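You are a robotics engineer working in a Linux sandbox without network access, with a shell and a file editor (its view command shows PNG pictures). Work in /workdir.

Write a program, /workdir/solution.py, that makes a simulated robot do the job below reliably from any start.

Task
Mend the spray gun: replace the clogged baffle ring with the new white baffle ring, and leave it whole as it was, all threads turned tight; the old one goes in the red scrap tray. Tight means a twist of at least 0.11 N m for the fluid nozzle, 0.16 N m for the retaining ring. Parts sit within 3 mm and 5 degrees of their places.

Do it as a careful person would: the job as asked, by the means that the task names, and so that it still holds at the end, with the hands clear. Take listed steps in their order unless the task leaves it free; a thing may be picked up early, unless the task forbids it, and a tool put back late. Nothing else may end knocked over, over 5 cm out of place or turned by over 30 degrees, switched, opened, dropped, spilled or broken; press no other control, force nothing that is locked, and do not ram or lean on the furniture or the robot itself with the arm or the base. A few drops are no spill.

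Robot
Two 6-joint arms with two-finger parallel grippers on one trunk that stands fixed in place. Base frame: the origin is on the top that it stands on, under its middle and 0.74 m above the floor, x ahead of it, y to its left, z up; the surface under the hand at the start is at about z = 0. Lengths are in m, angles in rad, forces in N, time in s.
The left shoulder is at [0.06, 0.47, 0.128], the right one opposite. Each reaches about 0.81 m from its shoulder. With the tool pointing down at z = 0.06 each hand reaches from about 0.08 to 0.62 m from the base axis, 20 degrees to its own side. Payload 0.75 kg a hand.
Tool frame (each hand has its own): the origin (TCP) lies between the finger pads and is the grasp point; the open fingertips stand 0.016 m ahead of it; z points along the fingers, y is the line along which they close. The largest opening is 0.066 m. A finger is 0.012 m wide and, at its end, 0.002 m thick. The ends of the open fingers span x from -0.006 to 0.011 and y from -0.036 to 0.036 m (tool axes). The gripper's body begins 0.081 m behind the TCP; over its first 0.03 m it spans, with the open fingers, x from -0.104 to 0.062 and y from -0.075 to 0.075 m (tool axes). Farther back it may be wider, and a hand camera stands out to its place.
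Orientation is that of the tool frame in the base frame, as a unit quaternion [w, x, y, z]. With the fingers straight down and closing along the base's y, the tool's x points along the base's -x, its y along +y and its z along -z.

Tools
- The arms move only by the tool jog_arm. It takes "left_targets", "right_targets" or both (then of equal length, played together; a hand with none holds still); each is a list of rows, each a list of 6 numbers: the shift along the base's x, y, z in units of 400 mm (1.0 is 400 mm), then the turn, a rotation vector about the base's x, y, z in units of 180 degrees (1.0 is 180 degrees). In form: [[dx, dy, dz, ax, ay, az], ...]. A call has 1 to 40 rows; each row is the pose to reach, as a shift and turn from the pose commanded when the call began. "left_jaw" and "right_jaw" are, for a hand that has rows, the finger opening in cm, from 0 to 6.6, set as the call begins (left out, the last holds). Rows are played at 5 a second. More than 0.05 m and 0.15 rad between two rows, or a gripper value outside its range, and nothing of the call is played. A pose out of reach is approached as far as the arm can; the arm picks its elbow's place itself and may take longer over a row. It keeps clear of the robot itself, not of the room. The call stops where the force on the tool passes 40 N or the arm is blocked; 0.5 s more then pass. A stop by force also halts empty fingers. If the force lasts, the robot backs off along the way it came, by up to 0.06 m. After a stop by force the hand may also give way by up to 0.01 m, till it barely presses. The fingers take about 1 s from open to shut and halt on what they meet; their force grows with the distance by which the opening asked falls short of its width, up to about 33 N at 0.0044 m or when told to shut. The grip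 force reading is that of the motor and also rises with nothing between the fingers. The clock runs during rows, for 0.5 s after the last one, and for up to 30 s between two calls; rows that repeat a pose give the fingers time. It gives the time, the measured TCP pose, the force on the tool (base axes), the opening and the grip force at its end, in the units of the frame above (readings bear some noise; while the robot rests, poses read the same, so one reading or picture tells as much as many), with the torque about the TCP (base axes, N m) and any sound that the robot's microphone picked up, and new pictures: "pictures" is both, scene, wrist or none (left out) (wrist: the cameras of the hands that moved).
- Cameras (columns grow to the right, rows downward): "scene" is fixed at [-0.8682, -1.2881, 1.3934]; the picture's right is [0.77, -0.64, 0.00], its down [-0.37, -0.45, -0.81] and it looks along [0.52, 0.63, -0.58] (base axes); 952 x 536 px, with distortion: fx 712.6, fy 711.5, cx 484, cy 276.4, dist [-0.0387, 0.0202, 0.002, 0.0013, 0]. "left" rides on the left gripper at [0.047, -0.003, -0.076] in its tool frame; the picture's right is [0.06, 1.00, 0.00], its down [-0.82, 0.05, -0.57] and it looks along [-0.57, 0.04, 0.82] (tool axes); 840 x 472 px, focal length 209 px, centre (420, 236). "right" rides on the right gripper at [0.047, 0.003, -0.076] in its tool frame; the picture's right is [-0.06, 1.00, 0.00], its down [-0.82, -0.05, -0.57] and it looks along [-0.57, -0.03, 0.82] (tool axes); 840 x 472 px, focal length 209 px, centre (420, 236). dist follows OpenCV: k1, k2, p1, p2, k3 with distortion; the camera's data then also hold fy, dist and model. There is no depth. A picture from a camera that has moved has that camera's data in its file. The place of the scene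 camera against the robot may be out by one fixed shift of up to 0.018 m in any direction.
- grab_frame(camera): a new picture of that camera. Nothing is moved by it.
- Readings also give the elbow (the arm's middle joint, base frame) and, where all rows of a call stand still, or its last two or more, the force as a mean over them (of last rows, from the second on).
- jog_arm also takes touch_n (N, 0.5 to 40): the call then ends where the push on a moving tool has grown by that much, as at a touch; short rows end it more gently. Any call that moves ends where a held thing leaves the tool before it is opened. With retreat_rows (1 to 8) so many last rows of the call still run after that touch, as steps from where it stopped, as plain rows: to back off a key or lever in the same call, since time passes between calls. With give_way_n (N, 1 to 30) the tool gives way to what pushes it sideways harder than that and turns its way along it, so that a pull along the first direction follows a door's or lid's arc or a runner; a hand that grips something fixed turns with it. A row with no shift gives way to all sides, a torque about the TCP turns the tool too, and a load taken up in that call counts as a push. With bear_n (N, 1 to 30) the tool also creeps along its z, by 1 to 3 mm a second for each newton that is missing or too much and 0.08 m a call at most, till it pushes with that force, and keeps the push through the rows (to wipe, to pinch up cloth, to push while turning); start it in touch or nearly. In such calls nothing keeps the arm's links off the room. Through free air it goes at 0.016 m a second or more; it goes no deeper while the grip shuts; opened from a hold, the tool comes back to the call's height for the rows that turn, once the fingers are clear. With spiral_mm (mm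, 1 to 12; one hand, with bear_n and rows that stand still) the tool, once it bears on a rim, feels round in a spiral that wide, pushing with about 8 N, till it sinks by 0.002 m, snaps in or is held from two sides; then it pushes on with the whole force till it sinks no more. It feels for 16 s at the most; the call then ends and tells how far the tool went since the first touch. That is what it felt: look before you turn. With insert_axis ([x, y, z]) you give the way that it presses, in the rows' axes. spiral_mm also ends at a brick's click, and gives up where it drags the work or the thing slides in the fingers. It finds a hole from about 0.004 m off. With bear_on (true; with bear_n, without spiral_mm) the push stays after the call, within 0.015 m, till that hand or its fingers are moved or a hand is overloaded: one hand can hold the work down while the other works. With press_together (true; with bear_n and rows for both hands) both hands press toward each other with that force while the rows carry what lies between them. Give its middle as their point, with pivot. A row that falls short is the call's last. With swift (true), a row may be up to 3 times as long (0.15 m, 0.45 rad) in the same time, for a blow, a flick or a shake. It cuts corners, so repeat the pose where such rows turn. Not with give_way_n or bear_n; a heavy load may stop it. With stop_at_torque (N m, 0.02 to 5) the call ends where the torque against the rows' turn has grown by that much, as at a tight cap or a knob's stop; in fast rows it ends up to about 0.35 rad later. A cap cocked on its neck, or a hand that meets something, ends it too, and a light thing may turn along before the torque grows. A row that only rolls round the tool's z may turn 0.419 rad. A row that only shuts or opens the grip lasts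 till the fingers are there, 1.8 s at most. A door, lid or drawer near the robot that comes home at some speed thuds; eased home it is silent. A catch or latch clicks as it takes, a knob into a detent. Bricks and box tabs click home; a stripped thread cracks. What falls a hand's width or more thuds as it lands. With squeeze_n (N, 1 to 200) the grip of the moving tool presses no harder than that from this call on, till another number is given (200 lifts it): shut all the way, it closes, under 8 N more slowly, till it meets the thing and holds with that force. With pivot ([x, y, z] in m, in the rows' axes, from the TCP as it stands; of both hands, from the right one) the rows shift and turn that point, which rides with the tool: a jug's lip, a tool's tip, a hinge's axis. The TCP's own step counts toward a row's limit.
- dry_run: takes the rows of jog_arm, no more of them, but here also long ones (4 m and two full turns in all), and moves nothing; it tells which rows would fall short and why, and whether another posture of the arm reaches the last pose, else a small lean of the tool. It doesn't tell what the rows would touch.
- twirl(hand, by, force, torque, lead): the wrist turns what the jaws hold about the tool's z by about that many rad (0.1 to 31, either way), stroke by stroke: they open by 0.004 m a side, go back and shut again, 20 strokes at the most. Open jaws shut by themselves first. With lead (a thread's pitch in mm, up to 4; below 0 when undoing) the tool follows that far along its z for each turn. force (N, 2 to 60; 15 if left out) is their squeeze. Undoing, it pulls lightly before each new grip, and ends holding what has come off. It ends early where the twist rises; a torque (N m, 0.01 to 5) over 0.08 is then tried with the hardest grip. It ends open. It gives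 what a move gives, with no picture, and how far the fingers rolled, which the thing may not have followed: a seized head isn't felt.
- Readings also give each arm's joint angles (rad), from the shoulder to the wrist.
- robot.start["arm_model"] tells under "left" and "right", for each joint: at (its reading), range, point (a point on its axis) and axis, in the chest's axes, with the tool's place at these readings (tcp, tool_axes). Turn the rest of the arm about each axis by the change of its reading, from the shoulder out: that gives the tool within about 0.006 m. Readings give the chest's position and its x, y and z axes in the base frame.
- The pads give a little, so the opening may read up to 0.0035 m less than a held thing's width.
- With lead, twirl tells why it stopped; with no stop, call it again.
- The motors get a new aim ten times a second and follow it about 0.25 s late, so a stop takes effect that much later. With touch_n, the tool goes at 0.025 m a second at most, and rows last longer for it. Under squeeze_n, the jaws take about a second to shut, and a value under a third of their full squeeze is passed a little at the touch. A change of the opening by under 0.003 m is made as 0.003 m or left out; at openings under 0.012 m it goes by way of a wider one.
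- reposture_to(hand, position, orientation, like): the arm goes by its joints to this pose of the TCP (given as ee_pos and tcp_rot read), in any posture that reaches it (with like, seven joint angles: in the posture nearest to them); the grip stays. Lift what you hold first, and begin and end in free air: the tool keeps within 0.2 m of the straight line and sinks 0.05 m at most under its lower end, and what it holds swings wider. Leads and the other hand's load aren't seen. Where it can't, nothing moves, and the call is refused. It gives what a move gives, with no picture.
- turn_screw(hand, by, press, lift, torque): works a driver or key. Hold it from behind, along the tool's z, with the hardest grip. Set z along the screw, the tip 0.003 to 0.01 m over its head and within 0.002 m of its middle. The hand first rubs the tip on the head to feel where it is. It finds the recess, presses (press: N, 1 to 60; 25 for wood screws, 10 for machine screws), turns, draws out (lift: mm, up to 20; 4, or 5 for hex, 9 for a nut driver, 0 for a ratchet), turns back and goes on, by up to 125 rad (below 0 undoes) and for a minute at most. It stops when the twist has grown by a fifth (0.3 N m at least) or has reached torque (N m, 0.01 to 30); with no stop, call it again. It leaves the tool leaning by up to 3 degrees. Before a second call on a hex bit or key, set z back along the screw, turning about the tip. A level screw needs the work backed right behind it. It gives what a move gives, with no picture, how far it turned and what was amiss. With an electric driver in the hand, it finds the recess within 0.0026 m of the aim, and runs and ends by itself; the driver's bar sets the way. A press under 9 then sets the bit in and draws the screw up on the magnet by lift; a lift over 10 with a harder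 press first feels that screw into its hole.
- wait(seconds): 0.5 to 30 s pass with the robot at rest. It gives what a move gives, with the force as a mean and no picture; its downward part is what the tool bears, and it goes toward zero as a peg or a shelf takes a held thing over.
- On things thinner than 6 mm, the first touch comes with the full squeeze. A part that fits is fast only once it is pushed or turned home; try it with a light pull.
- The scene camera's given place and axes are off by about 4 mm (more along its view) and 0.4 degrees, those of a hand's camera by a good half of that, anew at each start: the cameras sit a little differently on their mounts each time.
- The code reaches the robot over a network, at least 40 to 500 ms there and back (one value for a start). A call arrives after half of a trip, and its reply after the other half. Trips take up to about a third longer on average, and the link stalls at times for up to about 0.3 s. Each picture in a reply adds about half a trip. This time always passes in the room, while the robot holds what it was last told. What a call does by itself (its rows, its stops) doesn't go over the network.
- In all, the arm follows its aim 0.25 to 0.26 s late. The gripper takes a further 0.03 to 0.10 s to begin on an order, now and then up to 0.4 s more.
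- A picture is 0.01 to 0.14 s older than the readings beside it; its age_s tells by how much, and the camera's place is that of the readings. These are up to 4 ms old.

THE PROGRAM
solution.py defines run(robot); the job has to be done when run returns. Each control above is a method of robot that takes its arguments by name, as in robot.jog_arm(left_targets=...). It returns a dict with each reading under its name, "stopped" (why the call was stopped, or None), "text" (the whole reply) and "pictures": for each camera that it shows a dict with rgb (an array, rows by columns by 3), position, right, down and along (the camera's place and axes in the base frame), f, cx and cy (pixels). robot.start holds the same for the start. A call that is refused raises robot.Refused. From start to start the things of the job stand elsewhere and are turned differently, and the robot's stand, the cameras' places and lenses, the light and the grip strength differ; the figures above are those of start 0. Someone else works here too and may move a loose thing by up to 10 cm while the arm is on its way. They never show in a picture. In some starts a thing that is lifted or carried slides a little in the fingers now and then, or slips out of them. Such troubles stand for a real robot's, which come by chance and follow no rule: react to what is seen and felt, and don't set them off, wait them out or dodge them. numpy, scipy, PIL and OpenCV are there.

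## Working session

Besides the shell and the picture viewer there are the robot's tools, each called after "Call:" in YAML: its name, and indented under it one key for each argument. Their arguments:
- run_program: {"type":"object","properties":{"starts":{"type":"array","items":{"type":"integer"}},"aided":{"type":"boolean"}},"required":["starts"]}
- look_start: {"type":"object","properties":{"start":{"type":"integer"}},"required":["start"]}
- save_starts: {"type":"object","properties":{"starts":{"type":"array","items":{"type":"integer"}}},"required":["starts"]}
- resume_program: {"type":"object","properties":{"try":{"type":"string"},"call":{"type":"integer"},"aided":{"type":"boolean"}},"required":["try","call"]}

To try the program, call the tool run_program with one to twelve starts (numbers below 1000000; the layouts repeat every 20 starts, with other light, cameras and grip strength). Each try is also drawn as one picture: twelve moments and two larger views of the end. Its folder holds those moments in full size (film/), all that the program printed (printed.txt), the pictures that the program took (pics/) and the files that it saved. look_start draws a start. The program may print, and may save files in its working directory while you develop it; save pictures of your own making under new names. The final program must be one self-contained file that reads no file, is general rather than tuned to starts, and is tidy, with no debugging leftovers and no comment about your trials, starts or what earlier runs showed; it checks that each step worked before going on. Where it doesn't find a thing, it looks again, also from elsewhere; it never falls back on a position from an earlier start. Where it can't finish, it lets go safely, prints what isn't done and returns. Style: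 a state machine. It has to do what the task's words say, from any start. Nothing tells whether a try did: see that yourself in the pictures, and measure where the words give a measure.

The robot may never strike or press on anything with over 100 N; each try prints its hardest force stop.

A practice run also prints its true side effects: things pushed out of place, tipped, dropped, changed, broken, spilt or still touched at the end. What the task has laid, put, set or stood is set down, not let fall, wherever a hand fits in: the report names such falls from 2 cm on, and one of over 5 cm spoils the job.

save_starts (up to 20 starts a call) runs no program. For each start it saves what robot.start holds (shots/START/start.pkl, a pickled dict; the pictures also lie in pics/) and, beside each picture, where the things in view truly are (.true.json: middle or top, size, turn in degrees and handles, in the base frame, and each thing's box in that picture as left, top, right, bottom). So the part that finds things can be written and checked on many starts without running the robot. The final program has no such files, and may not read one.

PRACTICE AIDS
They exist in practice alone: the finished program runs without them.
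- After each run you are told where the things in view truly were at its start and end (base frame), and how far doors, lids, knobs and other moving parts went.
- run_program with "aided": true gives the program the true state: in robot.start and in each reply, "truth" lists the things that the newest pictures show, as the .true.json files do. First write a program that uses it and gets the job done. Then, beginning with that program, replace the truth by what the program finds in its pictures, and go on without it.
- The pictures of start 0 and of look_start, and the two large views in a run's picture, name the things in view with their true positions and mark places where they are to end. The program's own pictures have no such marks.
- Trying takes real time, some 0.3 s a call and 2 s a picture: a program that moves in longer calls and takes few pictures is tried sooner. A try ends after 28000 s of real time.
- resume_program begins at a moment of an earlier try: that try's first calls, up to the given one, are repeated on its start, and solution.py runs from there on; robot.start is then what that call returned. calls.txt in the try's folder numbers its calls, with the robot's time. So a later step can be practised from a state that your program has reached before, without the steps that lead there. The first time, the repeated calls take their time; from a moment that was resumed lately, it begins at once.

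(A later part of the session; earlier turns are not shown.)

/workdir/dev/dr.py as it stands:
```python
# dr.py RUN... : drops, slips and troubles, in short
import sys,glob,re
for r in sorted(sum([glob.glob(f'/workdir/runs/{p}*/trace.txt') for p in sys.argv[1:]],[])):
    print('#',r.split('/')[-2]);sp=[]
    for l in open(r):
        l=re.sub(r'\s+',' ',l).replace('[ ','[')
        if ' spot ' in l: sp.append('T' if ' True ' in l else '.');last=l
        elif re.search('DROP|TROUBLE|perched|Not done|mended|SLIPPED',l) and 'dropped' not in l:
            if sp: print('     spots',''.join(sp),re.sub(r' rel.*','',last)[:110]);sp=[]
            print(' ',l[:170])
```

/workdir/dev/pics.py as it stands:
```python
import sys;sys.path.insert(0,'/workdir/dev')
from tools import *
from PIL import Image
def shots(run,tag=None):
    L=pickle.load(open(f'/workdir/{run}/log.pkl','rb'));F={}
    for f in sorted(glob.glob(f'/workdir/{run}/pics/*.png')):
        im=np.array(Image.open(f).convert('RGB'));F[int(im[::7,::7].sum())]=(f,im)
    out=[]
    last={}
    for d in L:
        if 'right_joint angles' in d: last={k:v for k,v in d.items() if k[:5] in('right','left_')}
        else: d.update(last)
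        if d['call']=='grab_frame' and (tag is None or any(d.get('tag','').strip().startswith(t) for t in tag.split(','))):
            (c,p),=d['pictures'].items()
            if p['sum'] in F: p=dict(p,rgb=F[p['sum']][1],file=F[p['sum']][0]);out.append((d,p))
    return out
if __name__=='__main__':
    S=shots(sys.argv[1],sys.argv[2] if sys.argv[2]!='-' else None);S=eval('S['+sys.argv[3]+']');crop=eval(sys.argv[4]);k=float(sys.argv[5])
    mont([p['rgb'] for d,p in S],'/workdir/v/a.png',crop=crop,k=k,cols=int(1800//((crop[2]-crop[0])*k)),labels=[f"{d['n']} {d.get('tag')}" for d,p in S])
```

```bash
cd /workdir; python3 dev/dr.py 061_start4014 | head -80; cat dev/t22.py; cat dev/off.py; cat dev/ov2.py
```

```text
# 061_start4014
   290 DROP clogged baffle ring [266. -54.5 236.6] 
   330 TROUBLE scrap the old baffle : the fingers did not shut on the clogged baffle ring 
   368 TROUBLE scrap the old baffle : the fingers did not shut on the clogged baffle ring 
     spots ......  411 l spot clogged baffle ring False [267.3 -100.8 151.5] t0 a43 true [373. 9.] z0 y145 t0
   425 perched clogged baffle ring False [268.1 -101.3 145.7] t165 a-141 true [373. 9.] z0 y145 t0 8s 
     spots ....T.............T.TT...T.TT  576 r spot clogged baffle ring True [362.1 12.6 16.5] t90 a33 true [373. 9.] z0 y145 t0
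   599 TROUBLE scrap the old baffle : the fingers did not shut on the clogged baffle ring 
     spots ......  644 l spot clogged baffle ring False [356.9 -6.1 16.5] t90 a38 true [382. 11.] z0 y149 t0
   658 perched clogged baffle ring False [267.7 -99.3 146.7] t34 a-90 true [382. 11.] z0 y149 t0 7s 
     spots ....T..............TTTT.......TT  823 r spot clogged baffle ring True [318.8 -213.6 12.2] t0 a0 true [382. 11.] z0 y149 t0
   830 TROUBLE scrap the old baffle : the clogged baffle ring is not where it was 
     spots ......  873 l spot clogged baffle ring False [295.1 -234.6 12.2] t0 a0 true [382. 11.] z0 y149 t0
   887 perched clogged baffle ring False [267.2 -102.4 145.7] t165 a167 true [382. 11.] z0 y149 t0 9s 
     spots ..T.................T..T.......T.....T.........T.T.. 1152 r spot clogged baffle ring False [295.1 -234.6 12.2] t0 a0
  1166 perched clogged baffle ring True [278.8 -101. 145.7] t168 a58 true [382. 11.] z0 y149 t0 9s 
  1166 TROUBLE scrap the old baffle : the clogged baffle ring is nowhere to be seen 
  1203 TROUBLE scrap the old baffle : the fingers did not shut on the clogged baffle ring 
     spots ...... 1247 l spot clogged baffle ring False [266.4 -101.3 150. ] t0 a84 true [382. 11.] z0 y149 t0
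  1262 perched clogged baffle ring False [267.5 -101.2 145.7] t34 a-90 true [382. 11.] z0 y149 t0 8s 
     spots ....................T..T.T...T..T....T..TTTT.TTT 1518 r spot clogged baffle ring True [232.7 -69.1 26. ] t90 a29 true [382. 11.] z0 y149 t0
  1518 TROUBLE scrap the old baffle : there is no way to take the clogged baffle ring 
     spots ...... 1563 l spot clogged baffle ring False [232.7 -69.1 26. ] t90 a29 true [382. 11.] z0 y149 t0
  1578 perched clogged baffle ring False [269.6 -103.1 148.7] t34 a-25 true [382. 11.] z0 y149 t0 10s 
     spots ....................T..T....T.T..T..T...TTTT 1814 r spot clogged baffle ring True [214.2 22.6 16.5] t90 a-131
  1823 TROUBLE scrap the old baffle : the clogged baffle ring is not where it was 
  1830 Not done: scrap the old baffle, fit the new baffle, align the new baffle, fit the nozzle, tighten the nozzle, fit the cap, fit the ring, align the cap, tighten the r
# t22.py RUNS : on_head on recorded coarse looks at the gun, for the top part (true) and the one above it (absent)
exec(open('/workdir/dev/off.py').read())
from multiprocessing import Pool
cv2.setNumThreads(1);Workshop.look=_look
_g=Workshop.gain;GN=[]
def g2(self,shots,part,body,share):
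    g=_g(self,shots,part,body,share);GN.append((round(g),round(body.support/body.edges,2)));return g
Workshop.gain=g2
_seen=Body.seen
Body.seen=lambda s,a,b:_seen(s,.35 if a==.55 else a,b)
ABOVE={'OLD_BAFFLE':'NOZZLE','NEW_BAFFLE':'NOZZLE','NOZZLE':'CAP','CAP':'RING'}
def work(r):
    at(r,[d['n'] for d in pickle.load(open(f'/workdir/runs/{r}/log.pkl','rb')) if d.get('tag')][-1]);(S,marks),=_S.values();out=[]
    for n in sorted(S):
        d,p=S[n]
        if 'fit' not in d or d['state']=='find the things' or d['tag'].strip()!='look16' or d['held'] or not d.get('focus') or not any(b[0]=='GUN' for b in d['bodies']): continue
        if r=='058_start3006' and n>250: cases=[('NOZZLE',False)] if n<340 else []
        elif d['state'].split()[0] in('take','scrap') or d['state']=='unscrew the nozzle': cases=[(d['focus'],True)]+[(ABOVE[f],False) for f in [d['focus']] if f in ABOVE]
        else: continue
        for nm,truth in cases:
            job,h,v=at(r,n);part=eval(nm)
            for k in list(job.places): job.places[k]=None
            for b in d['bodies']:
                if b[0]!='GUN': job.places[eval(b[0])]=GUN
            h.station=GUN;job.places[part]=None;GN.clear()
            try: job.on_head(h,part)
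            except Trouble: pass
            out.append((nm,truth,max(GN,default=(-99,0)),r,n))
    return out
runs=[x.split('/')[-1] for a in sys.argv[1:] for x in sorted(glob.glob(f'/workdir/runs/{a}*'))]
R=sum(Pool(2,maxtasksperchild=1).map(work,runs,chunksize=1),[])
for k in sorted({x[:2] for x in R}):
    L=sorted([x for x in R if x[:2]==k],key=lambda x:x[2],reverse=not k[1]);print(k,len(L),[(*x[2],x[3][-4:],x[4]) for x in L[:7]],'min share',min(x[2][1] for x in L) if k[1] else max(x[2][1] for x in L))
# offline replay helpers: job,h,view=at(RUN,n)
import sys;sys.path.insert(0,'/workdir/dev')
from pics import *
G=globals()
for f in sorted(glob.glob('/workdir/src/[1-6]*'))+['/workdir/dev/h2.py']: exec(open(f).read(),G)
class Fake:
    n=0;truth={};pic={}
    def grab_frame(s,camera): return {'pictures':{camera:s.p}}
REC=Fake();_S={}
def at(run,n,job=None):
    r=glob.glob(f'/workdir/runs/{run}*')[0][9:]
    if r not in _S: _S.clear();_S[r]=({d['n']:(d,p) for d,p in shots(r)},pickle.load(open(f'/workdir/{r}/marks.pkl','rb')))
    S,marks=_S[r];d,p=S[n]
    if job is None: job,_=undump(marks[max(k for k in marks if k<=n)])
    job.dev_state='x';h=getattr(job,list(d['pictures'])[0]);h.robot=REC;h.take(d);REC.p=p;REC.pic={}
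    h.error=h.bearing=Pose(*d['fit'][:2]).twist_from(h.read);h.mount=Pose(*d['fit'][2:]);h.held=None;h.station=BENCH
    for nm,R,t in d['bodies']:
        k=eval(nm)
        if isinstance(k,Part): job.bodies[k]=k.body(Pose(R,t));job.places[k]=h.station
        else: job.bodies[k].pose=Pose(R,t);h.station=k
    return job,h,h.view()
import sys;sys.path.insert(0,'/workdir/dev')
from pics import *
load('10','20','30')
# ov2.py RUN n0 n1 [crop] [k]
run=glob.glob(f'/workdir/runs/{sys.argv[1]}*')[0][9:];ns=eval(sys.argv[2])
crop=eval(sys.argv[3]) if len(sys.argv)>3 else (200,0,640,280);k=int(sys.argv[4]) if len(sys.argv)>4 else 2
ims=[];lab=[]
for d,p in shots(run):
    if d['n'] not in ns: continue
    v=View(p)
    if 'fit' in d and len(sys.argv)<6:
        W=Pose(*d['fit'][:2]);M=Pose(*d['fit'][2:]);v.cover_fingers(M,d['gap'])
        B=[eval(n).body(Pose(R,t)) if isinstance(eval(n),Part) else Body(eval(n).solids,Pose(R,t)) for n,R,t in d['bodies']]
        B+=[Body(NECK if len(d['bodies'])==1 else POST,Pose(R,t)) for n,R,t in d['bodies'] if n=='GUN']
        if d['held']: B.append(Body(eval(d["held"][0]).shape if d.get('shape') else eval(d['held'][0]).solids,W@Pose(*d['held'][1:])))
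        ims.append(draw(v,W@M,B,crop=crop,k=k))
    else: ims.append(draw(v,Pose(),[],crop=crop,k=k))
    lab.append(f"{d['n']} {d.get('tag')}")
mont(ims,'/workdir/v/a.png',cols=max(1,int(sys.argv[6]) if len(sys.argv)>6 else 1800//((crop[2]-crop[0])*k)),labels=lab)
```

```bash
cd /workdir; cat dev/h2.py; cat dev/b.sh; cat dev/t19.py
```

```text
# ---- dev harness
import pickle as _pickle, io as _io, sys as _sys, traceback as _tb, time as _time
np.set_printoptions(precision=1,suppress=True,linewidth=220)
U=np.r_[[DEG]*3,[MM]*3]
class Recorder:
    def __init__(s, robot, n0=0):
        s._r = robot; s.Refused = robot.Refused; s.start = robot.start; s.log = []; s.n = n0; s.truth={}; s.pic=None
        s._keep('start', {}, robot.start)
    def _keep(s, name, kw, rep):
        d = {k: v for k, v in rep.items() if k not in('pictures','text')}
        d['pictures'] = {c: {k: v for k, v in p.items() if k != 'rgb'} for c, p in (rep.get('pictures') or {}).items()}
        for c, p in (rep.get('pictures') or {}).items():
            d['pictures'][c]['sum'] = int(np.asarray(p['rgb'])[::7, ::7].sum()); s.pic=d
        d['call'] = name; d['args'] = kw; d['n'] = s.n
        for t in rep.get('truth') or []:
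            if 'centre' in t:
                old=s.truth.get(t['name']);t['n']=s.n
                if old and JOB and 'tilt' in t:
                    part=next((p for p in JOB.places if _TN.get(p.name,p.name)==t['name']),None);w=JOB.places.get(part);t['w']=id(w)
                    if not isinstance(w,Hand) and old.get('w',id(w))==id(w) and (np.linalg.norm(np.subtract(old['centre'],t['centre']))>.005 or abs(t['tilt']-old['tilt'])>12): note('MOVED',t['name'],np.subtract(t['centre'],old['centre'])*1000,'tilt',t['tilt'])
                    if isinstance(w,Hand) and w.held and name=='grab_frame' and np.linalg.norm((w.pose@w.held.pose)([0,0,part.height/2])-t['centre'])>.03: note('SLIPPED',t['name'],t['centre'],'tilt',t['tilt'])
                s.truth[t['name']]=t
        if rep.get('sound') and 'none' not in str(rep['sound']).lower(): note('SOUND',rep['sound'])
        s.log.append(d)
    def __getattr__(s, name):
        f = getattr(s._r, name)
        def g(**kw):
            rep = f(**kw); s.n += 1; s._keep(name, kw, rep); return rep
        return g
REC=JOB=None;TRACE=[];NOTES=[]
def trace(*a): TRACE.append(f'{REC.n if REC else 0:4d} '+' '.join(map(str,a)))
def note(*a): trace(*a);NOTES.append(TRACE[-1])
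def _consts():
    c={k:v for k,v in globals().items() if isinstance(v,(Part,Station,type)) and getattr(v,'__module__',None)==Pose.__module__}
    c.update({k+'.%d'%round(t/DEG):s for k,v in list(c.items()) if isinstance(v,Part) for t,s in v.postures.items() if t})
    c.update({k+'.s':v.solids for k,v in list(c.items()) if isinstance(v,(Part,Station))});c['REC']=REC;return c
def dump(o):
    ids={id(v):k for k,v in _consts().items()};f=_io.BytesIO();p=_pickle.Pickler(f);p.persistent_id=lambda x:ids.get(id(x));p.dump(o);return f.getvalue()
def undump(b):
    u=_pickle.Unpickler(_io.BytesIO(b));u.persistent_load=_consts().__getitem__;o=u.load()
    for h in o[0].hands:
        if not hasattr(h,'signs'):
            s=np.sign(h.axes[0,2]);h.signs=S=np.array([s,1,1,s,1,s]);h.rest=h.rest*S;h.axes=h.axes*S[:,None];h.joints=h.joints*S;h.aim=h.aim*S;h.sag=h.sag*S
            h.corrections={k:(e,g*S) for k,(e,g) in h.corrections.items()}
        h.take(REC.start) if hasattr(REC,'start') and 'right_joint angles' in REC.start else 0
        for k,v in dict(slid=False,part=None,mounts=[]).items(): h.__dict__.setdefault(k,v)
    o[0].__dict__.setdefault('search_heading',0.0);o[0].__dict__.setdefault('leads',collections.defaultdict(list));o[0].__dict__.setdefault('leaflet',np.zeros((0,2)));o[0].__dict__.setdefault('sure',{GUN,BOARD})
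    return o
_TN={'air cap':'brass air cap'}
def _name(b): 
    return next((k for k,v in globals().items() if isinstance(v,(Part,Station)) and (v.solids is b.solids or any(s is b.solids for s in getattr(v,'postures',{}).values()))),'NECK' if b.solids in (NECK,POST) else None)
def _truth(part):
    t=REC.truth.get(_TN.get(part.name,part.name))
    return f" true {np.array(t['centre'][:2])*1000} z{t['foot_top_z'][0]*1000:.0f} y{t['yaw']:.0f} t{t['tilt']}" if t and t['n']==REC.n else ''
_fit=View.fit
def _fit2(self,tool,mount,ts,bodies,reaches,start=None):
    out=_fit(self,tool,mount,ts,bodies,reaches,start);Workshop.last=[(_name(b),b.pose.R,b.pose.t,b.support,b.edges) for b in bodies if _name(b)];return out
View.fit=_fit2
def _record(job,hand,tag,extra=''):
    held=next((p for p,w in job.places.items() if w is hand),None);st=hand.station;B=job.bodies
    d=REC.pic;W=hand.pose;M=hand.mount
    cn={id(v):k for k,v in _consts().items()}
    d.update(shape=bool(hand.held and hand.held.solids is held.shape),tag=tag,state=job.dev_state,fit=(W.R,W.t,M.R,M.t),gap=hand.gap,bodies=[(cn[id(k)],b.pose.R,b.pose.t) for k,b in B.items() if k is st or job.places.get(k) is st],held=hand.held and (cn[id(held)],hand.held.pose.R,hand.held.pose.t))
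    s=f'{hand.side[0]} {tag} {extra}'
    if st in B:
        rel=B[st].pose.inv()@W;s+=f' rel{rel.t/MM} h{W.yaw/DEG:.0f} '+' '.join(f'{n[:3]}{a:.0f}/{b:.0f}' for n,_,_,a,b in Workshop.last if b)
        if hand.held:
            p=rel@hand.held.pose;s+=f' | held{p.t/MM} tl{p.R[:2,2]/DEG} in{hand.held.pose.t/MM} {hand.held.support:.0f}/{hand.held.edges:.0f}'+(f' y{wrap(p.yaw,np.pi)/DEG:.1f}' if held is CAP else '')+_truth(held)
    trace(s)
_look=Workshop.look
def _look2(self,hand,focus=None,reaches=MEDIUM):
    ok='FAIL'
    try: ok=bool(_look(self,hand,focus,reaches));return ok
    finally:
        _record(self,hand,'look%d'%reaches[0],ok if focus or ok=='FAIL' else '')
        if focus:
            REC.pic['focus']=_name(self.bodies[focus])
            p=self.bodies[hand.station].pose.inv()@self.bodies[focus].pose;TRACE[-1]+=f' | {focus.name.split()[-1]}{p.t/MM}'+(f' y{wrap(p.yaw,focus.period)/DEG:.1f}' if focus.period else '')+_truth(focus)
Workshop.look=_look2
_sight=Workshop.sight
def _sight2(self,hand,station):
    if station is BENCH: return _sight(self,hand,station)
    ok=_sight(self,hand,station);b=self.bodies.get(station);Workshop.last=[]
    _record(self,hand,'sight',f'{station.name} {ok} {b and b.pose.t[:2]/MM} {b and round(b.pose.yaw/DEG)} err{hand.error/U}');return ok
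Workshop.sight=_sight2
_spot=Workshop.spot
def _spot2(self,hand,part,near=False):
    ok=_spot(self,hand,part,near);P=self.bodies[part].pose;_record(self,hand,'spot',f'{part.name} {ok} {self.middle(part)/MM} t{P.tilt/DEG:.0f} a{np.arctan2(P.R[1,2],P.R[0,2])/DEG:.0f}'+_truth(part));return ok
Workshop.spot=_spot2
_grip=Job.grip
def _grip2(self,hand,part,sq):
    try: _grip(self,hand,part,sq)
    finally: trace('grip',part.name,'%.1f'%(hand.gap/MM))
Job.grip=_grip2
_stir=Arm.stir
def _stir2(self,t,r): trace('stir',r/MM);_stir(self,t,r)
Arm.stir=_stir2
_eff=Arm.effort
def _eff2(self):
    e=_eff(self)
    if ' eff' not in TRACE[-1]: trace('eff')
    TRACE[-1]+=' %.0f'%(e*100);return e
Arm.effort=_eff2
_perched=Workshop.perched
def _perched2(self,hand,part,share):
    t0=_time.process_time();ok=_perched(self,hand,part,share);b=self.bodies[part];P=b.pose
    note('perched',part.name,ok,f'{P([0,0,part.height/2])/MM} t{P.tilt/DEG:.0f} a{np.arctan2(P.R[1,2],P.R[0,2])/DEG:.0f}',_truth(part),'%.0fs'%(_time.process_time()-t0));return ok
Workshop.perched=_perched2
class Halt(BaseException): pass
def run(robot):
    global REC,JOB,print
    st=globals().get('STATE');marks={}
    REC=Recorder(robot,st[0] if st else 0)
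    if st:
        job,state=undump(st[1])
        for h in job.hands: h.bearing=h.error;h.adrift=False
    else: job,state=Job(REC),'find the things'
    JOB=job;troubles=[];t0=_time.process_time();_print=print;print=lambda *a:(trace if a[0].startswith('Setback') else note)(*a)
    def wrapped(state,step):
        def f(job,*a):
            job.dev_state=state;marks[REC.n]=dump((job,state));trace('==',state)
            if state==globals().get('STOP'): raise Halt
            try: globals().get('HOOK',lambda *a:0)(job,state);step(job,*a)
            except Exception as e:
                note('TROUBLE',state,':',str(e).replace('the right arm was stopped: stopped in','')[:75] if isinstance(e,(Trouble,robot.Refused)) else _tb.format_exc()[-500:]);troubles.append(e)
                if len(troubles)>globals().get('TROUBLES',0): raise Halt
                raise
        return f
    for k,v in STATES.items(): STATES[k]=(wrapped(k,v[0]),*v[1:])
    try: work(job,state)
    except Halt: pass
    except Exception: note(_tb.format_exc()[-900:])
    finally:
        _pickle.dump(REC.log,open('log.pkl','wb'));_pickle.dump(marks,open('marks.pkl','wb'));open('trace.txt','w').write('\n'.join(TRACE)+'\n')
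        _print('\n'.join(x[:130] if 'File' not in x else x for x in (NOTES[-2:] if globals().get('DROP') else NOTES[:3]+NOTES[3:][-3:])));_print('END',job.dev_state,REC.n,'cpu %.0f'%(_time.process_time()-t0))
_follow=Arm.follow
def _follow2(self,path,learn=0.25):
    q0=self.joints.copy();s0=self.sag.copy();_follow(self,path,learn)
    REC.log[-1]['follow']=dict(q0=q0,q=self.joints.copy(),path=np.array(path),sag=s0,learn=learn,state=JOB.dev_state,station=self.station and self.station.name,side=self.side,held=bool(self.held))
Arm.follow=_follow2
# deliberate drops, to exercise the recovery
DROPS={};_follow3=Arm.follow;_hold=Hand.hold
def _hold2(self,part,pose):
    _hold(self,part,pose);p=globals().get('DROP',0);self.drop=None
    if 'rng' not in DROPS: DROPS['rng']=np.random.default_rng(int(abs(JOB.bodies[GUN].pose.t[0])*1e9))
    if p and JOB.dev_state not in DROPS:
        DROPS[JOB.dev_state]=1;r=DROPS['rng']
        if r.random()<p: self.drop=r.uniform(.008,.07) if self.station is GUN and r.random()<.5 else r.uniform(.03,.52 if self.station is BOARD else .25)
Hand.hold=_hold2
def _follow4(self,path,learn=0.25):
    if self.held and getattr(self,'drop',None):
        P=np.array([self.read.t]+[self.forward(q)[0].t for q in path]);s=np.cumsum(np.linalg.norm(np.diff(P,axis=0),axis=1))
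        if s[-1]>self.drop:
            i=int(np.searchsorted(s,self.drop));self.drop=None
            if i>1: _follow3(self,path[:i-1],learn)
            self.play([q+self.sag for q in path[max(i-1,0):i+2]],jaw=self.part.width+8*MM);self.jaws(0)
            note('DROP',self.part.name,self.pose.t/MM);self.aim,self.command,self.adrift=self.joints,self.read,True
            raise Trouble('dropped')
        self.drop-=s[-1]
    _follow3(self,path,learn)
Arm.follow=_follow4
#!/bin/bash
# b.sh [RUN CALL] [extra python]
cd /workdir; cat src/[1-6]* dev/h2.py > solution.py
if [ -n "$2" ]; then python3 -c "
import pickle,glob
m=pickle.load(open(glob.glob('runs/$1*/marks.pkl')[0],'rb'));print('STATE=',($2,m[$2]))" >> solution.py; shift; shift; fi
echo "$1" >> solution.py; python3 -m py_compile solution.py
# t19.py : spot(near) on recorded spot views of the white baffle lying flat
exec(open('/workdir/dev/off.py').read())
import re,subprocess
from multiprocessing import Pool
L=[]
for l in subprocess.getoutput("grep -H 'spot white baffle ring True' /workdir/runs/0[345]*/trace.txt | grep ' true '").split('\n'):
    m=re.match(r'/workdir/runs/(\S+)/trace.txt: *(\d+).*true \[ *(\S+) +(\S+)\] z(\S+) y(\S+) t(\d+) rel\[ *(\S+) +(\S+)',l)
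    r,n,x,y,z,_,t,hx,hy=m.groups();c=np.array([float(x),float(y),float(z)+4])/1e3
    if (int(t)<25 or int(t)>155) and np.hypot(float(hx)/1e3-c[0],float(hy)/1e3-c[1])<.11 and not (r.startswith('050') and int(n)>1000): L.append((r,int(n),c,int(t)))
import os
if not os.path.exists('/workdir/v/baf.pkl'):
    D={}
    for r,n,c,t in L:
        at(r,n);(S,marks),=_S.values();D[r,n]=({n:S[n]},{0:marks[max(k for k in marks if k<=n)]})
    pickle.dump(D,open('/workdir/v/baf.pkl','wb'))
D=pickle.load(open('/workdir/v/baf.pkl','rb'));_S.clear()
def work(x):
    r,n,c,t=x;_S['runs/'+r]=D[r,n];job,h,v=at(r,n);job.note(NEW_BAFFLE,None,Pose(t=c));ok=_spot(job,h,NEW_BAFFLE,True);P=job.bodies[NEW_BAFFLE].pose
    px=v.project(h.camera.inv()(job.middle(NEW_BAFFLE))).astype(int)
    return r,n,t,round(P.tilt/DEG) if ok else -1,draw(v,h.camera,[job.bodies[NEW_BAFFLE]],crop=(px[0]-35,px[1]-35,px[0]+35,px[1]+35),k=4)
R=Pool(2).map(work,L,chunksize=8)
bad=[x for x in R if x[3]<0 or abs(x[2]-x[3])>40]
print(len(R),sum(x[2]>90 for x in R),[x[:4] for x in bad])
if bad: mont([x[4] for x in bad[:12]],'/workdir/v/a.png',cols=6,labels=[str(x[1:4]) for x in bad[:12]])
```

```bash
cd /workdir; sed -n '/^ 28[0-9]/,/^ 600/p' runs/061_start4014/trace.txt | cut -c1-230 | head -90
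```

```text
 281 grip clogged baffle ring 31.7
 290 DROP clogged baffle ring [266.  -54.5 236.6]
 290 TROUBLE scrap the old baffle : dropped
 290 Setback: dropped
 295 == scrap the old baffle
 300 l sight spray gun True [ 265.5 -102.4] -51 err[ 2.4 -1.9  0.   0.   0.  -2.7] rel[  1.7   0.5 201.3] h75 
 301 l look16 True rel[  1.2   0.6 199.4] h75 GUN45/74 NEC7/16 OLD46/112 | ring[  0.   -0.1 148.3] y-22.2 true [373.   9.] z0 y145 t0
 302 l look16 True rel[  0.9   1.  202. ] h75 GUN50/73 NEC11/16 OLD65/132 | ring[ -0.1   0.1 152.3] y-21.1 true [373.   9.] z0 y145 t0
 305 l sight spray gun True [ 265.4 -103.2] -51 err[ 2.3 -1.8 -0.   0.   0.  -3.5] rel[ -0.5   0.7 202.8] h75 
 307 l look16 True rel[ -1.4   0.6 203.7] h75 GUN46/61 NEC10/16 OLD54/112 | ring[ -0.1  -0.  151.1] y-20.0 true [373.   9.] z0 y145 t0
 311 l look8 True rel[ -4.6   4.2 187.8] h74 GUN44/61 NEC8/16 OLD52/112 | ring[ -0.1  -0.1 150. ] y-21.1 true [373.   9.] z0 y145 t0
 316 l look8 True rel[ -5.2   6.4 175.6] h75 GUN38/53 NEC6/16 OLD57/115 | ring[ -0.   -0.  148.4] y-19.5 true [373.   9.] z0 y145 t0
 323 l look8 True rel[ -4.6   6.3 165. ] h75 GUN36/50 NEC8/16 OLD51/115 | ring[ -0.1  -0.1 147.3] y21.0 true [373.   9.] z0 y145 t0
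 330 grip clogged baffle ring 46.2
 330 TROUBLE scrap the old baffle : the fingers did not shut on the clogged baffle ring
 330 Setback: the fingers did not shut on the clogged baffle ring
 335 == scrap the old baffle
 338 l sight spray gun True [ 266.1 -102.6] -51 err[ 2.4 -1.9  0.   0.   0.  -3.5] rel[ -0.2  -1.4 202.3] h75 
 339 l look16 True rel[ -0.9  -0.9 201.3] h75 GUN47/70 NEC11/16 OLD50/113 | ring[ -0.1  -0.1 148. ] y-17.8 true [373.   9.] z0 y145 t0
 340 l look16 True rel[ -0.8  -1.  203.3] h75 GUN49/71 NEC11/16 OLD59/127 | ring[ -0.2   0.1 151.9] y-16.6 true [373.   9.] z0 y145 t0
 341 l look16 True rel[ -0.1  -0.9 207.7] h75 GUN47/71 NEC9/16 OLD66/132 | ring[ -0.1   0.1 157.4] y-15.9 true [373.   9.] z0 y145 t0
 344 l sight spray gun True [ 267.3 -100.9] -50 err[ 3.  -2.2 -0.   0.   0.  -3.5] rel[  1.6  -2.1 198.9] h75 
 346 l look16 True rel[ -0.1   0.1 198.5] h75 GUN44/60 NEC9/16 OLD67/132 | ring[ -0.2   0.  153.1] y-20.0 true [373.   9.] z0 y145 t0
 353 l look8 True rel[ -5.2   5.4 186.7] h75 GUN43/59 NEC9/16 OLD53/115 | ring[ -0.1  -0.1 150.3] y-21.1 true [373.   9.] z0 y145 t0
 355 l look8 True rel[ -5.3   6.6 175.8] h74 GUN38/54 NEC7/16 OLD56/115 | ring[ -0.    0.  148.4] y-15.7 true [373.   9.] z0 y145 t0
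 360 l look8 True rel[ -5.4   6.6 166.3] h74 GUN38/52 NEC7/16 OLD56/116 | ring[ -0.    0.  147.3] y-7.5 true [373.   9.] z0 y145 t0
 368 grip clogged baffle ring 46.2
 368 TROUBLE scrap the old baffle : the fingers did not shut on the clogged baffle ring
 368 Setback: the fingers did not shut on the clogged baffle ring
 373 == scrap the old baffle
 376 l sight spray gun True [ 265.8 -101.9] -51 err[ 2.6 -1.7  0.   0.   0.  -3.4] rel[  2.1   1.  199.7] h75 
 377 l look16 True rel[  0.2   1.4 198.1] h75 GUN46/73 NEC11/16 OLD45/112 | ring[ -0.    0.  148.2] y-10.2 true [373.   9.] z0 y145 t0
 378 l look16 True rel[  0.2   1.4 200.2] h75 GUN47/72 NEC9/16 OLD61/127 | ring[ -0.1   0.2 152.1] y-5.6 true [373.   9.] z0 y145 t0
 384 l spot clogged baffle ring False [ 267.3 -100.8  151.5] t0 a43 true [373.   9.] z0 y145 t0 rel[263.7  19.9  97.9] h45 OLD4/26
 390 l spot clogged baffle ring False [ 267.3 -100.8  151.5] t0 a43 rel[121.9 -19.8  99.5] h-180 
 396 l spot clogged baffle ring False [ 267.3 -100.8  151.5] t0 a43 rel[266.3  40.5  98.6] h45 OLD8/36
 401 l spot clogged baffle ring False [ 267.3 -100.8  151.5] t0 a43 true [373.   9.] z0 y145 t0 rel[284.9  19.7 105.9] h-135 OLD4/4
 406 l spot clogged baffle ring False [ 267.3 -100.8  151.5] t0 a43 true [373.   9.] z0 y145 t0 rel[164.8  40.6  97.5] h-90 OLD8/46
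 411 l spot clogged baffle ring False [ 267.3 -100.8  151.5] t0 a43 true [373.   9.] z0 y145 t0 rel[364.6  78.7  99.4] h45 OLD1/46
 416 l sight spray gun True [ 268.1 -102.3] -51 err[ 2.6 -2.4 -0.   0.   0.  -3.9] rel[ -0.5   2.8 202.5] h75 
 418 l look16  rel[ -1.    4.6 201.6] h75 GUN49/76 NEC41/64
 421 l look16  rel[-52.1  -0.9 225. ] h75 GUN44/57 NEC31/59
 424 l look16  rel[ 14.5  57.4 223.4] h75 GUN35/66 NEC19/59
 425 perched clogged baffle ring False [ 268.1 -101.3  145.7] t165 a-141  true [373.   9.] z0 y145 t0 8s
 429 l spot clogged baffle ring False [ 267.3 -100.8  151.5] t0 a43 true [373.   9.] z0 y145 t0 rel[107.2 -20.1 101.1] h-0 OLD2/11
 434 l spot clogged baffle ring False [ 267.3 -100.8  151.5] t0 a43 rel[264.4 139.8 100. ] h0 OLD4/36
 439 l spot clogged baffle ring False [ 267.3 -100.8  151.5] t0 a43 true [373.   9.] z0 y145 t0 rel[ 65.6  80.  100.7] h0 OLD7/46
 444 l spot clogged baffle ring False [ 267.3 -100.8  151.5] t0 a43 true [373.   9.] z0 y145 t0 rel[165.7 140.1 101.5] h0 OLD5/34
 449 l spot clogged baffle ring True [300.1 153.2  16.5] t90 a-79 true [373.   9.] z0 y145 t0 rel[364.3 138.8  99.6] h-0 OLD6/18
 454 l spot clogged baffle ring False [300.1 153.2  16.5] t90 a-79 true [373.   9.] z0 y145 t0 rel[299.6 152.3  94.9] h45 OLD3/54
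 459 l spot clogged baffle ring False [ 267.3 -100.8  151.5] t0 a43 true [373.   9.] z0 y145 t0 rel[ 66.7 139.3 102.6] h0 
 464 l spot clogged baffle ring False [ 267.3 -100.8  151.5] t0 a43 rel[267.3 238.7 101. ] h0 OLD4/36
 469 l spot clogged baffle ring False [ 267.3 -100.8  151.5] t0 a43 rel[164.3 238.7  99.5] h-0 OLD11/28
 474 l spot clogged baffle ring False [ 267.3 -100.8  151.5] t0 a43 true [373.   9.] z0 y145 t0 rel[366.4 238.3  99.1] h-0 OLD4/17
 479 l spot clogged baffle ring False [ 267.3 -100.8  151.5] t0 a43 true [373.   9.] z0 y145 t0 rel[ 64.5 238.6  98.4] h-0 OLD1/46
 484 l spot clogged baffle ring False [ 267.3 -100.8  151.5] t0 a43 rel[267.4 340.  101.7] h0 OLD4/29
 489 l spot clogged baffle ring False [ 267.3 -100.8  151.5] t0 a43 true [373.   9.] z0 y145 t0 rel[165.  337.2 102.7] h-0 OLD4/19
 494 l spot clogged baffle ring False [ 267.3 -100.8  151.5] t0 a43 true [373.   9.] z0 y145 t0 rel[366.8 339.9 100.1] h-0 OLD4/38
 499 l spot clogged baffle ring False [ 267.3 -100.8  151.5] t0 a43 rel[ 64.3 259.2  98.9] h-0 OLD1/45
 504 l spot clogged baffle ring False [ 267.3 -100.8  151.5] t0 a43 rel[265.1 399.7  99.8] h-0 OLD13/46
 509 l spot clogged baffle ring False [ 267.3 -100.8  151.5] t0 a43 rel[165.6 399.1 102.7] h-0 OLD4/46
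 514 l spot clogged baffle ring False [ 267.3 -100.8  151.5] t0 a43 rel[364.8 399.9  98.1] h0 OLD0/46
 519 l spot clogged baffle ring True [188.9 576.7   4.2] t180 a-85 rel[266.2 418.5 100.4] h-0 OLD9/33
 524 l spot clogged baffle ring False [ 267.3 -100.8  151.5] t0 a43 rel[165.1 419.6 100.3] h-0 OLD5/40
 529 l spot clogged baffle ring True [309.9 581.6   4.2] t180 a-95 rel[366.2 419.8 100.5] h-0 
 535 r sight spray gun True [ 268.1 -101.6] -47 err[-1.4  1.4 -0.   0.   0.   0.2] rel[  0.7   1.4 202.5] h45 
 540 r spot clogged baffle ring True [302.2 -46.6  16.5] t90 a-123 true [373.   9.] z0 y145 t0 rel[264.3 -60.  156.5] h90 OLD8/12
 545 r spot clogged baffle ring False [302.2 -46.6  16.5] t90 a-123 true [373.   9.] z0 y145 t0 rel[342.6 -46.   96.7] h-90 OLD10/33
 550 r spot clogged baffle ring False [ 267.3 -100.8  151.5] t0 a43 true [373.   9.] z0 y145 t0 rel[164.6 -59.6 159.8] h0 OLD11/36
 555 r spot clogged baffle ring False [ 267.3 -100.8  151.5] t0 a43 rel[ 305.8 -199.9   99.7] h-45 OLD1/38
 560 r spot clogged baffle ring True [356.2  29.3  16.5] t90 a12 true [373.   9.] z0 y145 t0 rel[226.4   0.5 155.1] h-0 OLD3/7
 566 r spot clogged baffle ring False [356.2  29.3  16.5] t90 a12 true [373.   9.] z0 y145 t0 rel[355.1 -50.4 161.1] h179 OLD0/47
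 571 r spot clogged baffle ring True [361.2   8.9  16.5] t90 a54 true [373.   9.] z0 y145 t0 rel[364.9 -61.3  98.4] h-0 OLD28/47
 576 r spot clogged baffle ring True [362.1  12.6  16.5] t90 a33 true [373.   9.] z0 y145 t0 rel[321.7 -30.5 157.2] h90 OLD0/46
 583 l look16  rel[363.6  13.8  76.9] h33 
 585 l look16 True rel[361.3  11.2  85.3] h33 OLD25/52 | ring[359.2   1.5  16.5] y-8.9 true [373.   9.] z0 y145 t0
 587 l look8 True rel[363.3   4.6  44.9] h36 OLD32/54 | ring[361.1  -1.7  16.5] y-1.5 true [373.   9.] z0 y145 t0
 590 l look8 True rel[365.2   1.9  31.5] h44 OLD24/55 | ring[359.   -5.8  16.5] y-7.2 true [373.   9.] z0 y145 t0
 595 l look8 True rel[364.3  -2.3  20.7] h38 OLD18/56 | ring[353.6  -8.7  16.5] y-6.8 true [373.   9.] z0 y145 t0
 598 MOVED clogged baffle ring [9. 2. 0.] tilt 0
 599 grip clogged baffle ring 45.8
 599 TROUBLE scrap the old baffle : the fingers did not shut on the clogged baffle ring
 599 Setback: the fingers did not shut on the clogged baffle ring
 605 == scrap the old baffle
 609 l sight spray gun True [ 267.5 -105.3] -51 err[ 2.2 -2.3  0.1  0.   0.  -5.2] rel[  3.    7.8 194.4] h75 
 610 l look16 True rel[  3.6   7.7 194.2] h75 GUN47/72 NEC10/16 OLD42/112 | ring[ -0.    0.  147.3] y-1.1 true [382.  11.] z0 y149 t0
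 611 l look16 True rel[  4.3   7.3 196.2] h75 GUN49/75 NEC4/16 OLD59/127 | ring[ -0.1   0.  152.3] y8.9 true [382.  11.] z0 y149 t0
 612 l look16 True rel[  4.7   7.4 202. ] h75 GUN55/85 OLD62/132 | ring[ -0.   -0.  158.9] y9.7 true [382.  11.] z0 y149 t0
 617 l spot clogged baffle ring False [356.9  -6.1  16.5] t90 a38 true [382.  11.] z0 y149 t0 rel[266.3  17.3  94.1] h45 OLD2/39
 623 l spot clogged baffle ring False [356.9  -6.1  16.5] t90 a38 true [382.  11.] z0 y149 t0 rel[125.8 -20.6  98.8] h-180 OLD9/26
```

```bash
cd /workdir; python3 dev/ov2.py 061_start4014 '[302,311,384,401,411,560,571,576]' '(0,0,840,300)' 1 raw 2; cp v/a.png v/b.png;  python3 dev/ov2.py 061_start4014 '[266,268,302,311]' '(330,40,510,220)' 4; grep -n 'scrap the old' runs/061_start4014/trace.txt | head -2
```

```text
100: 254 == scrap the old baffle
108: 290 TROUBLE scrap the old baffle : dropped
```

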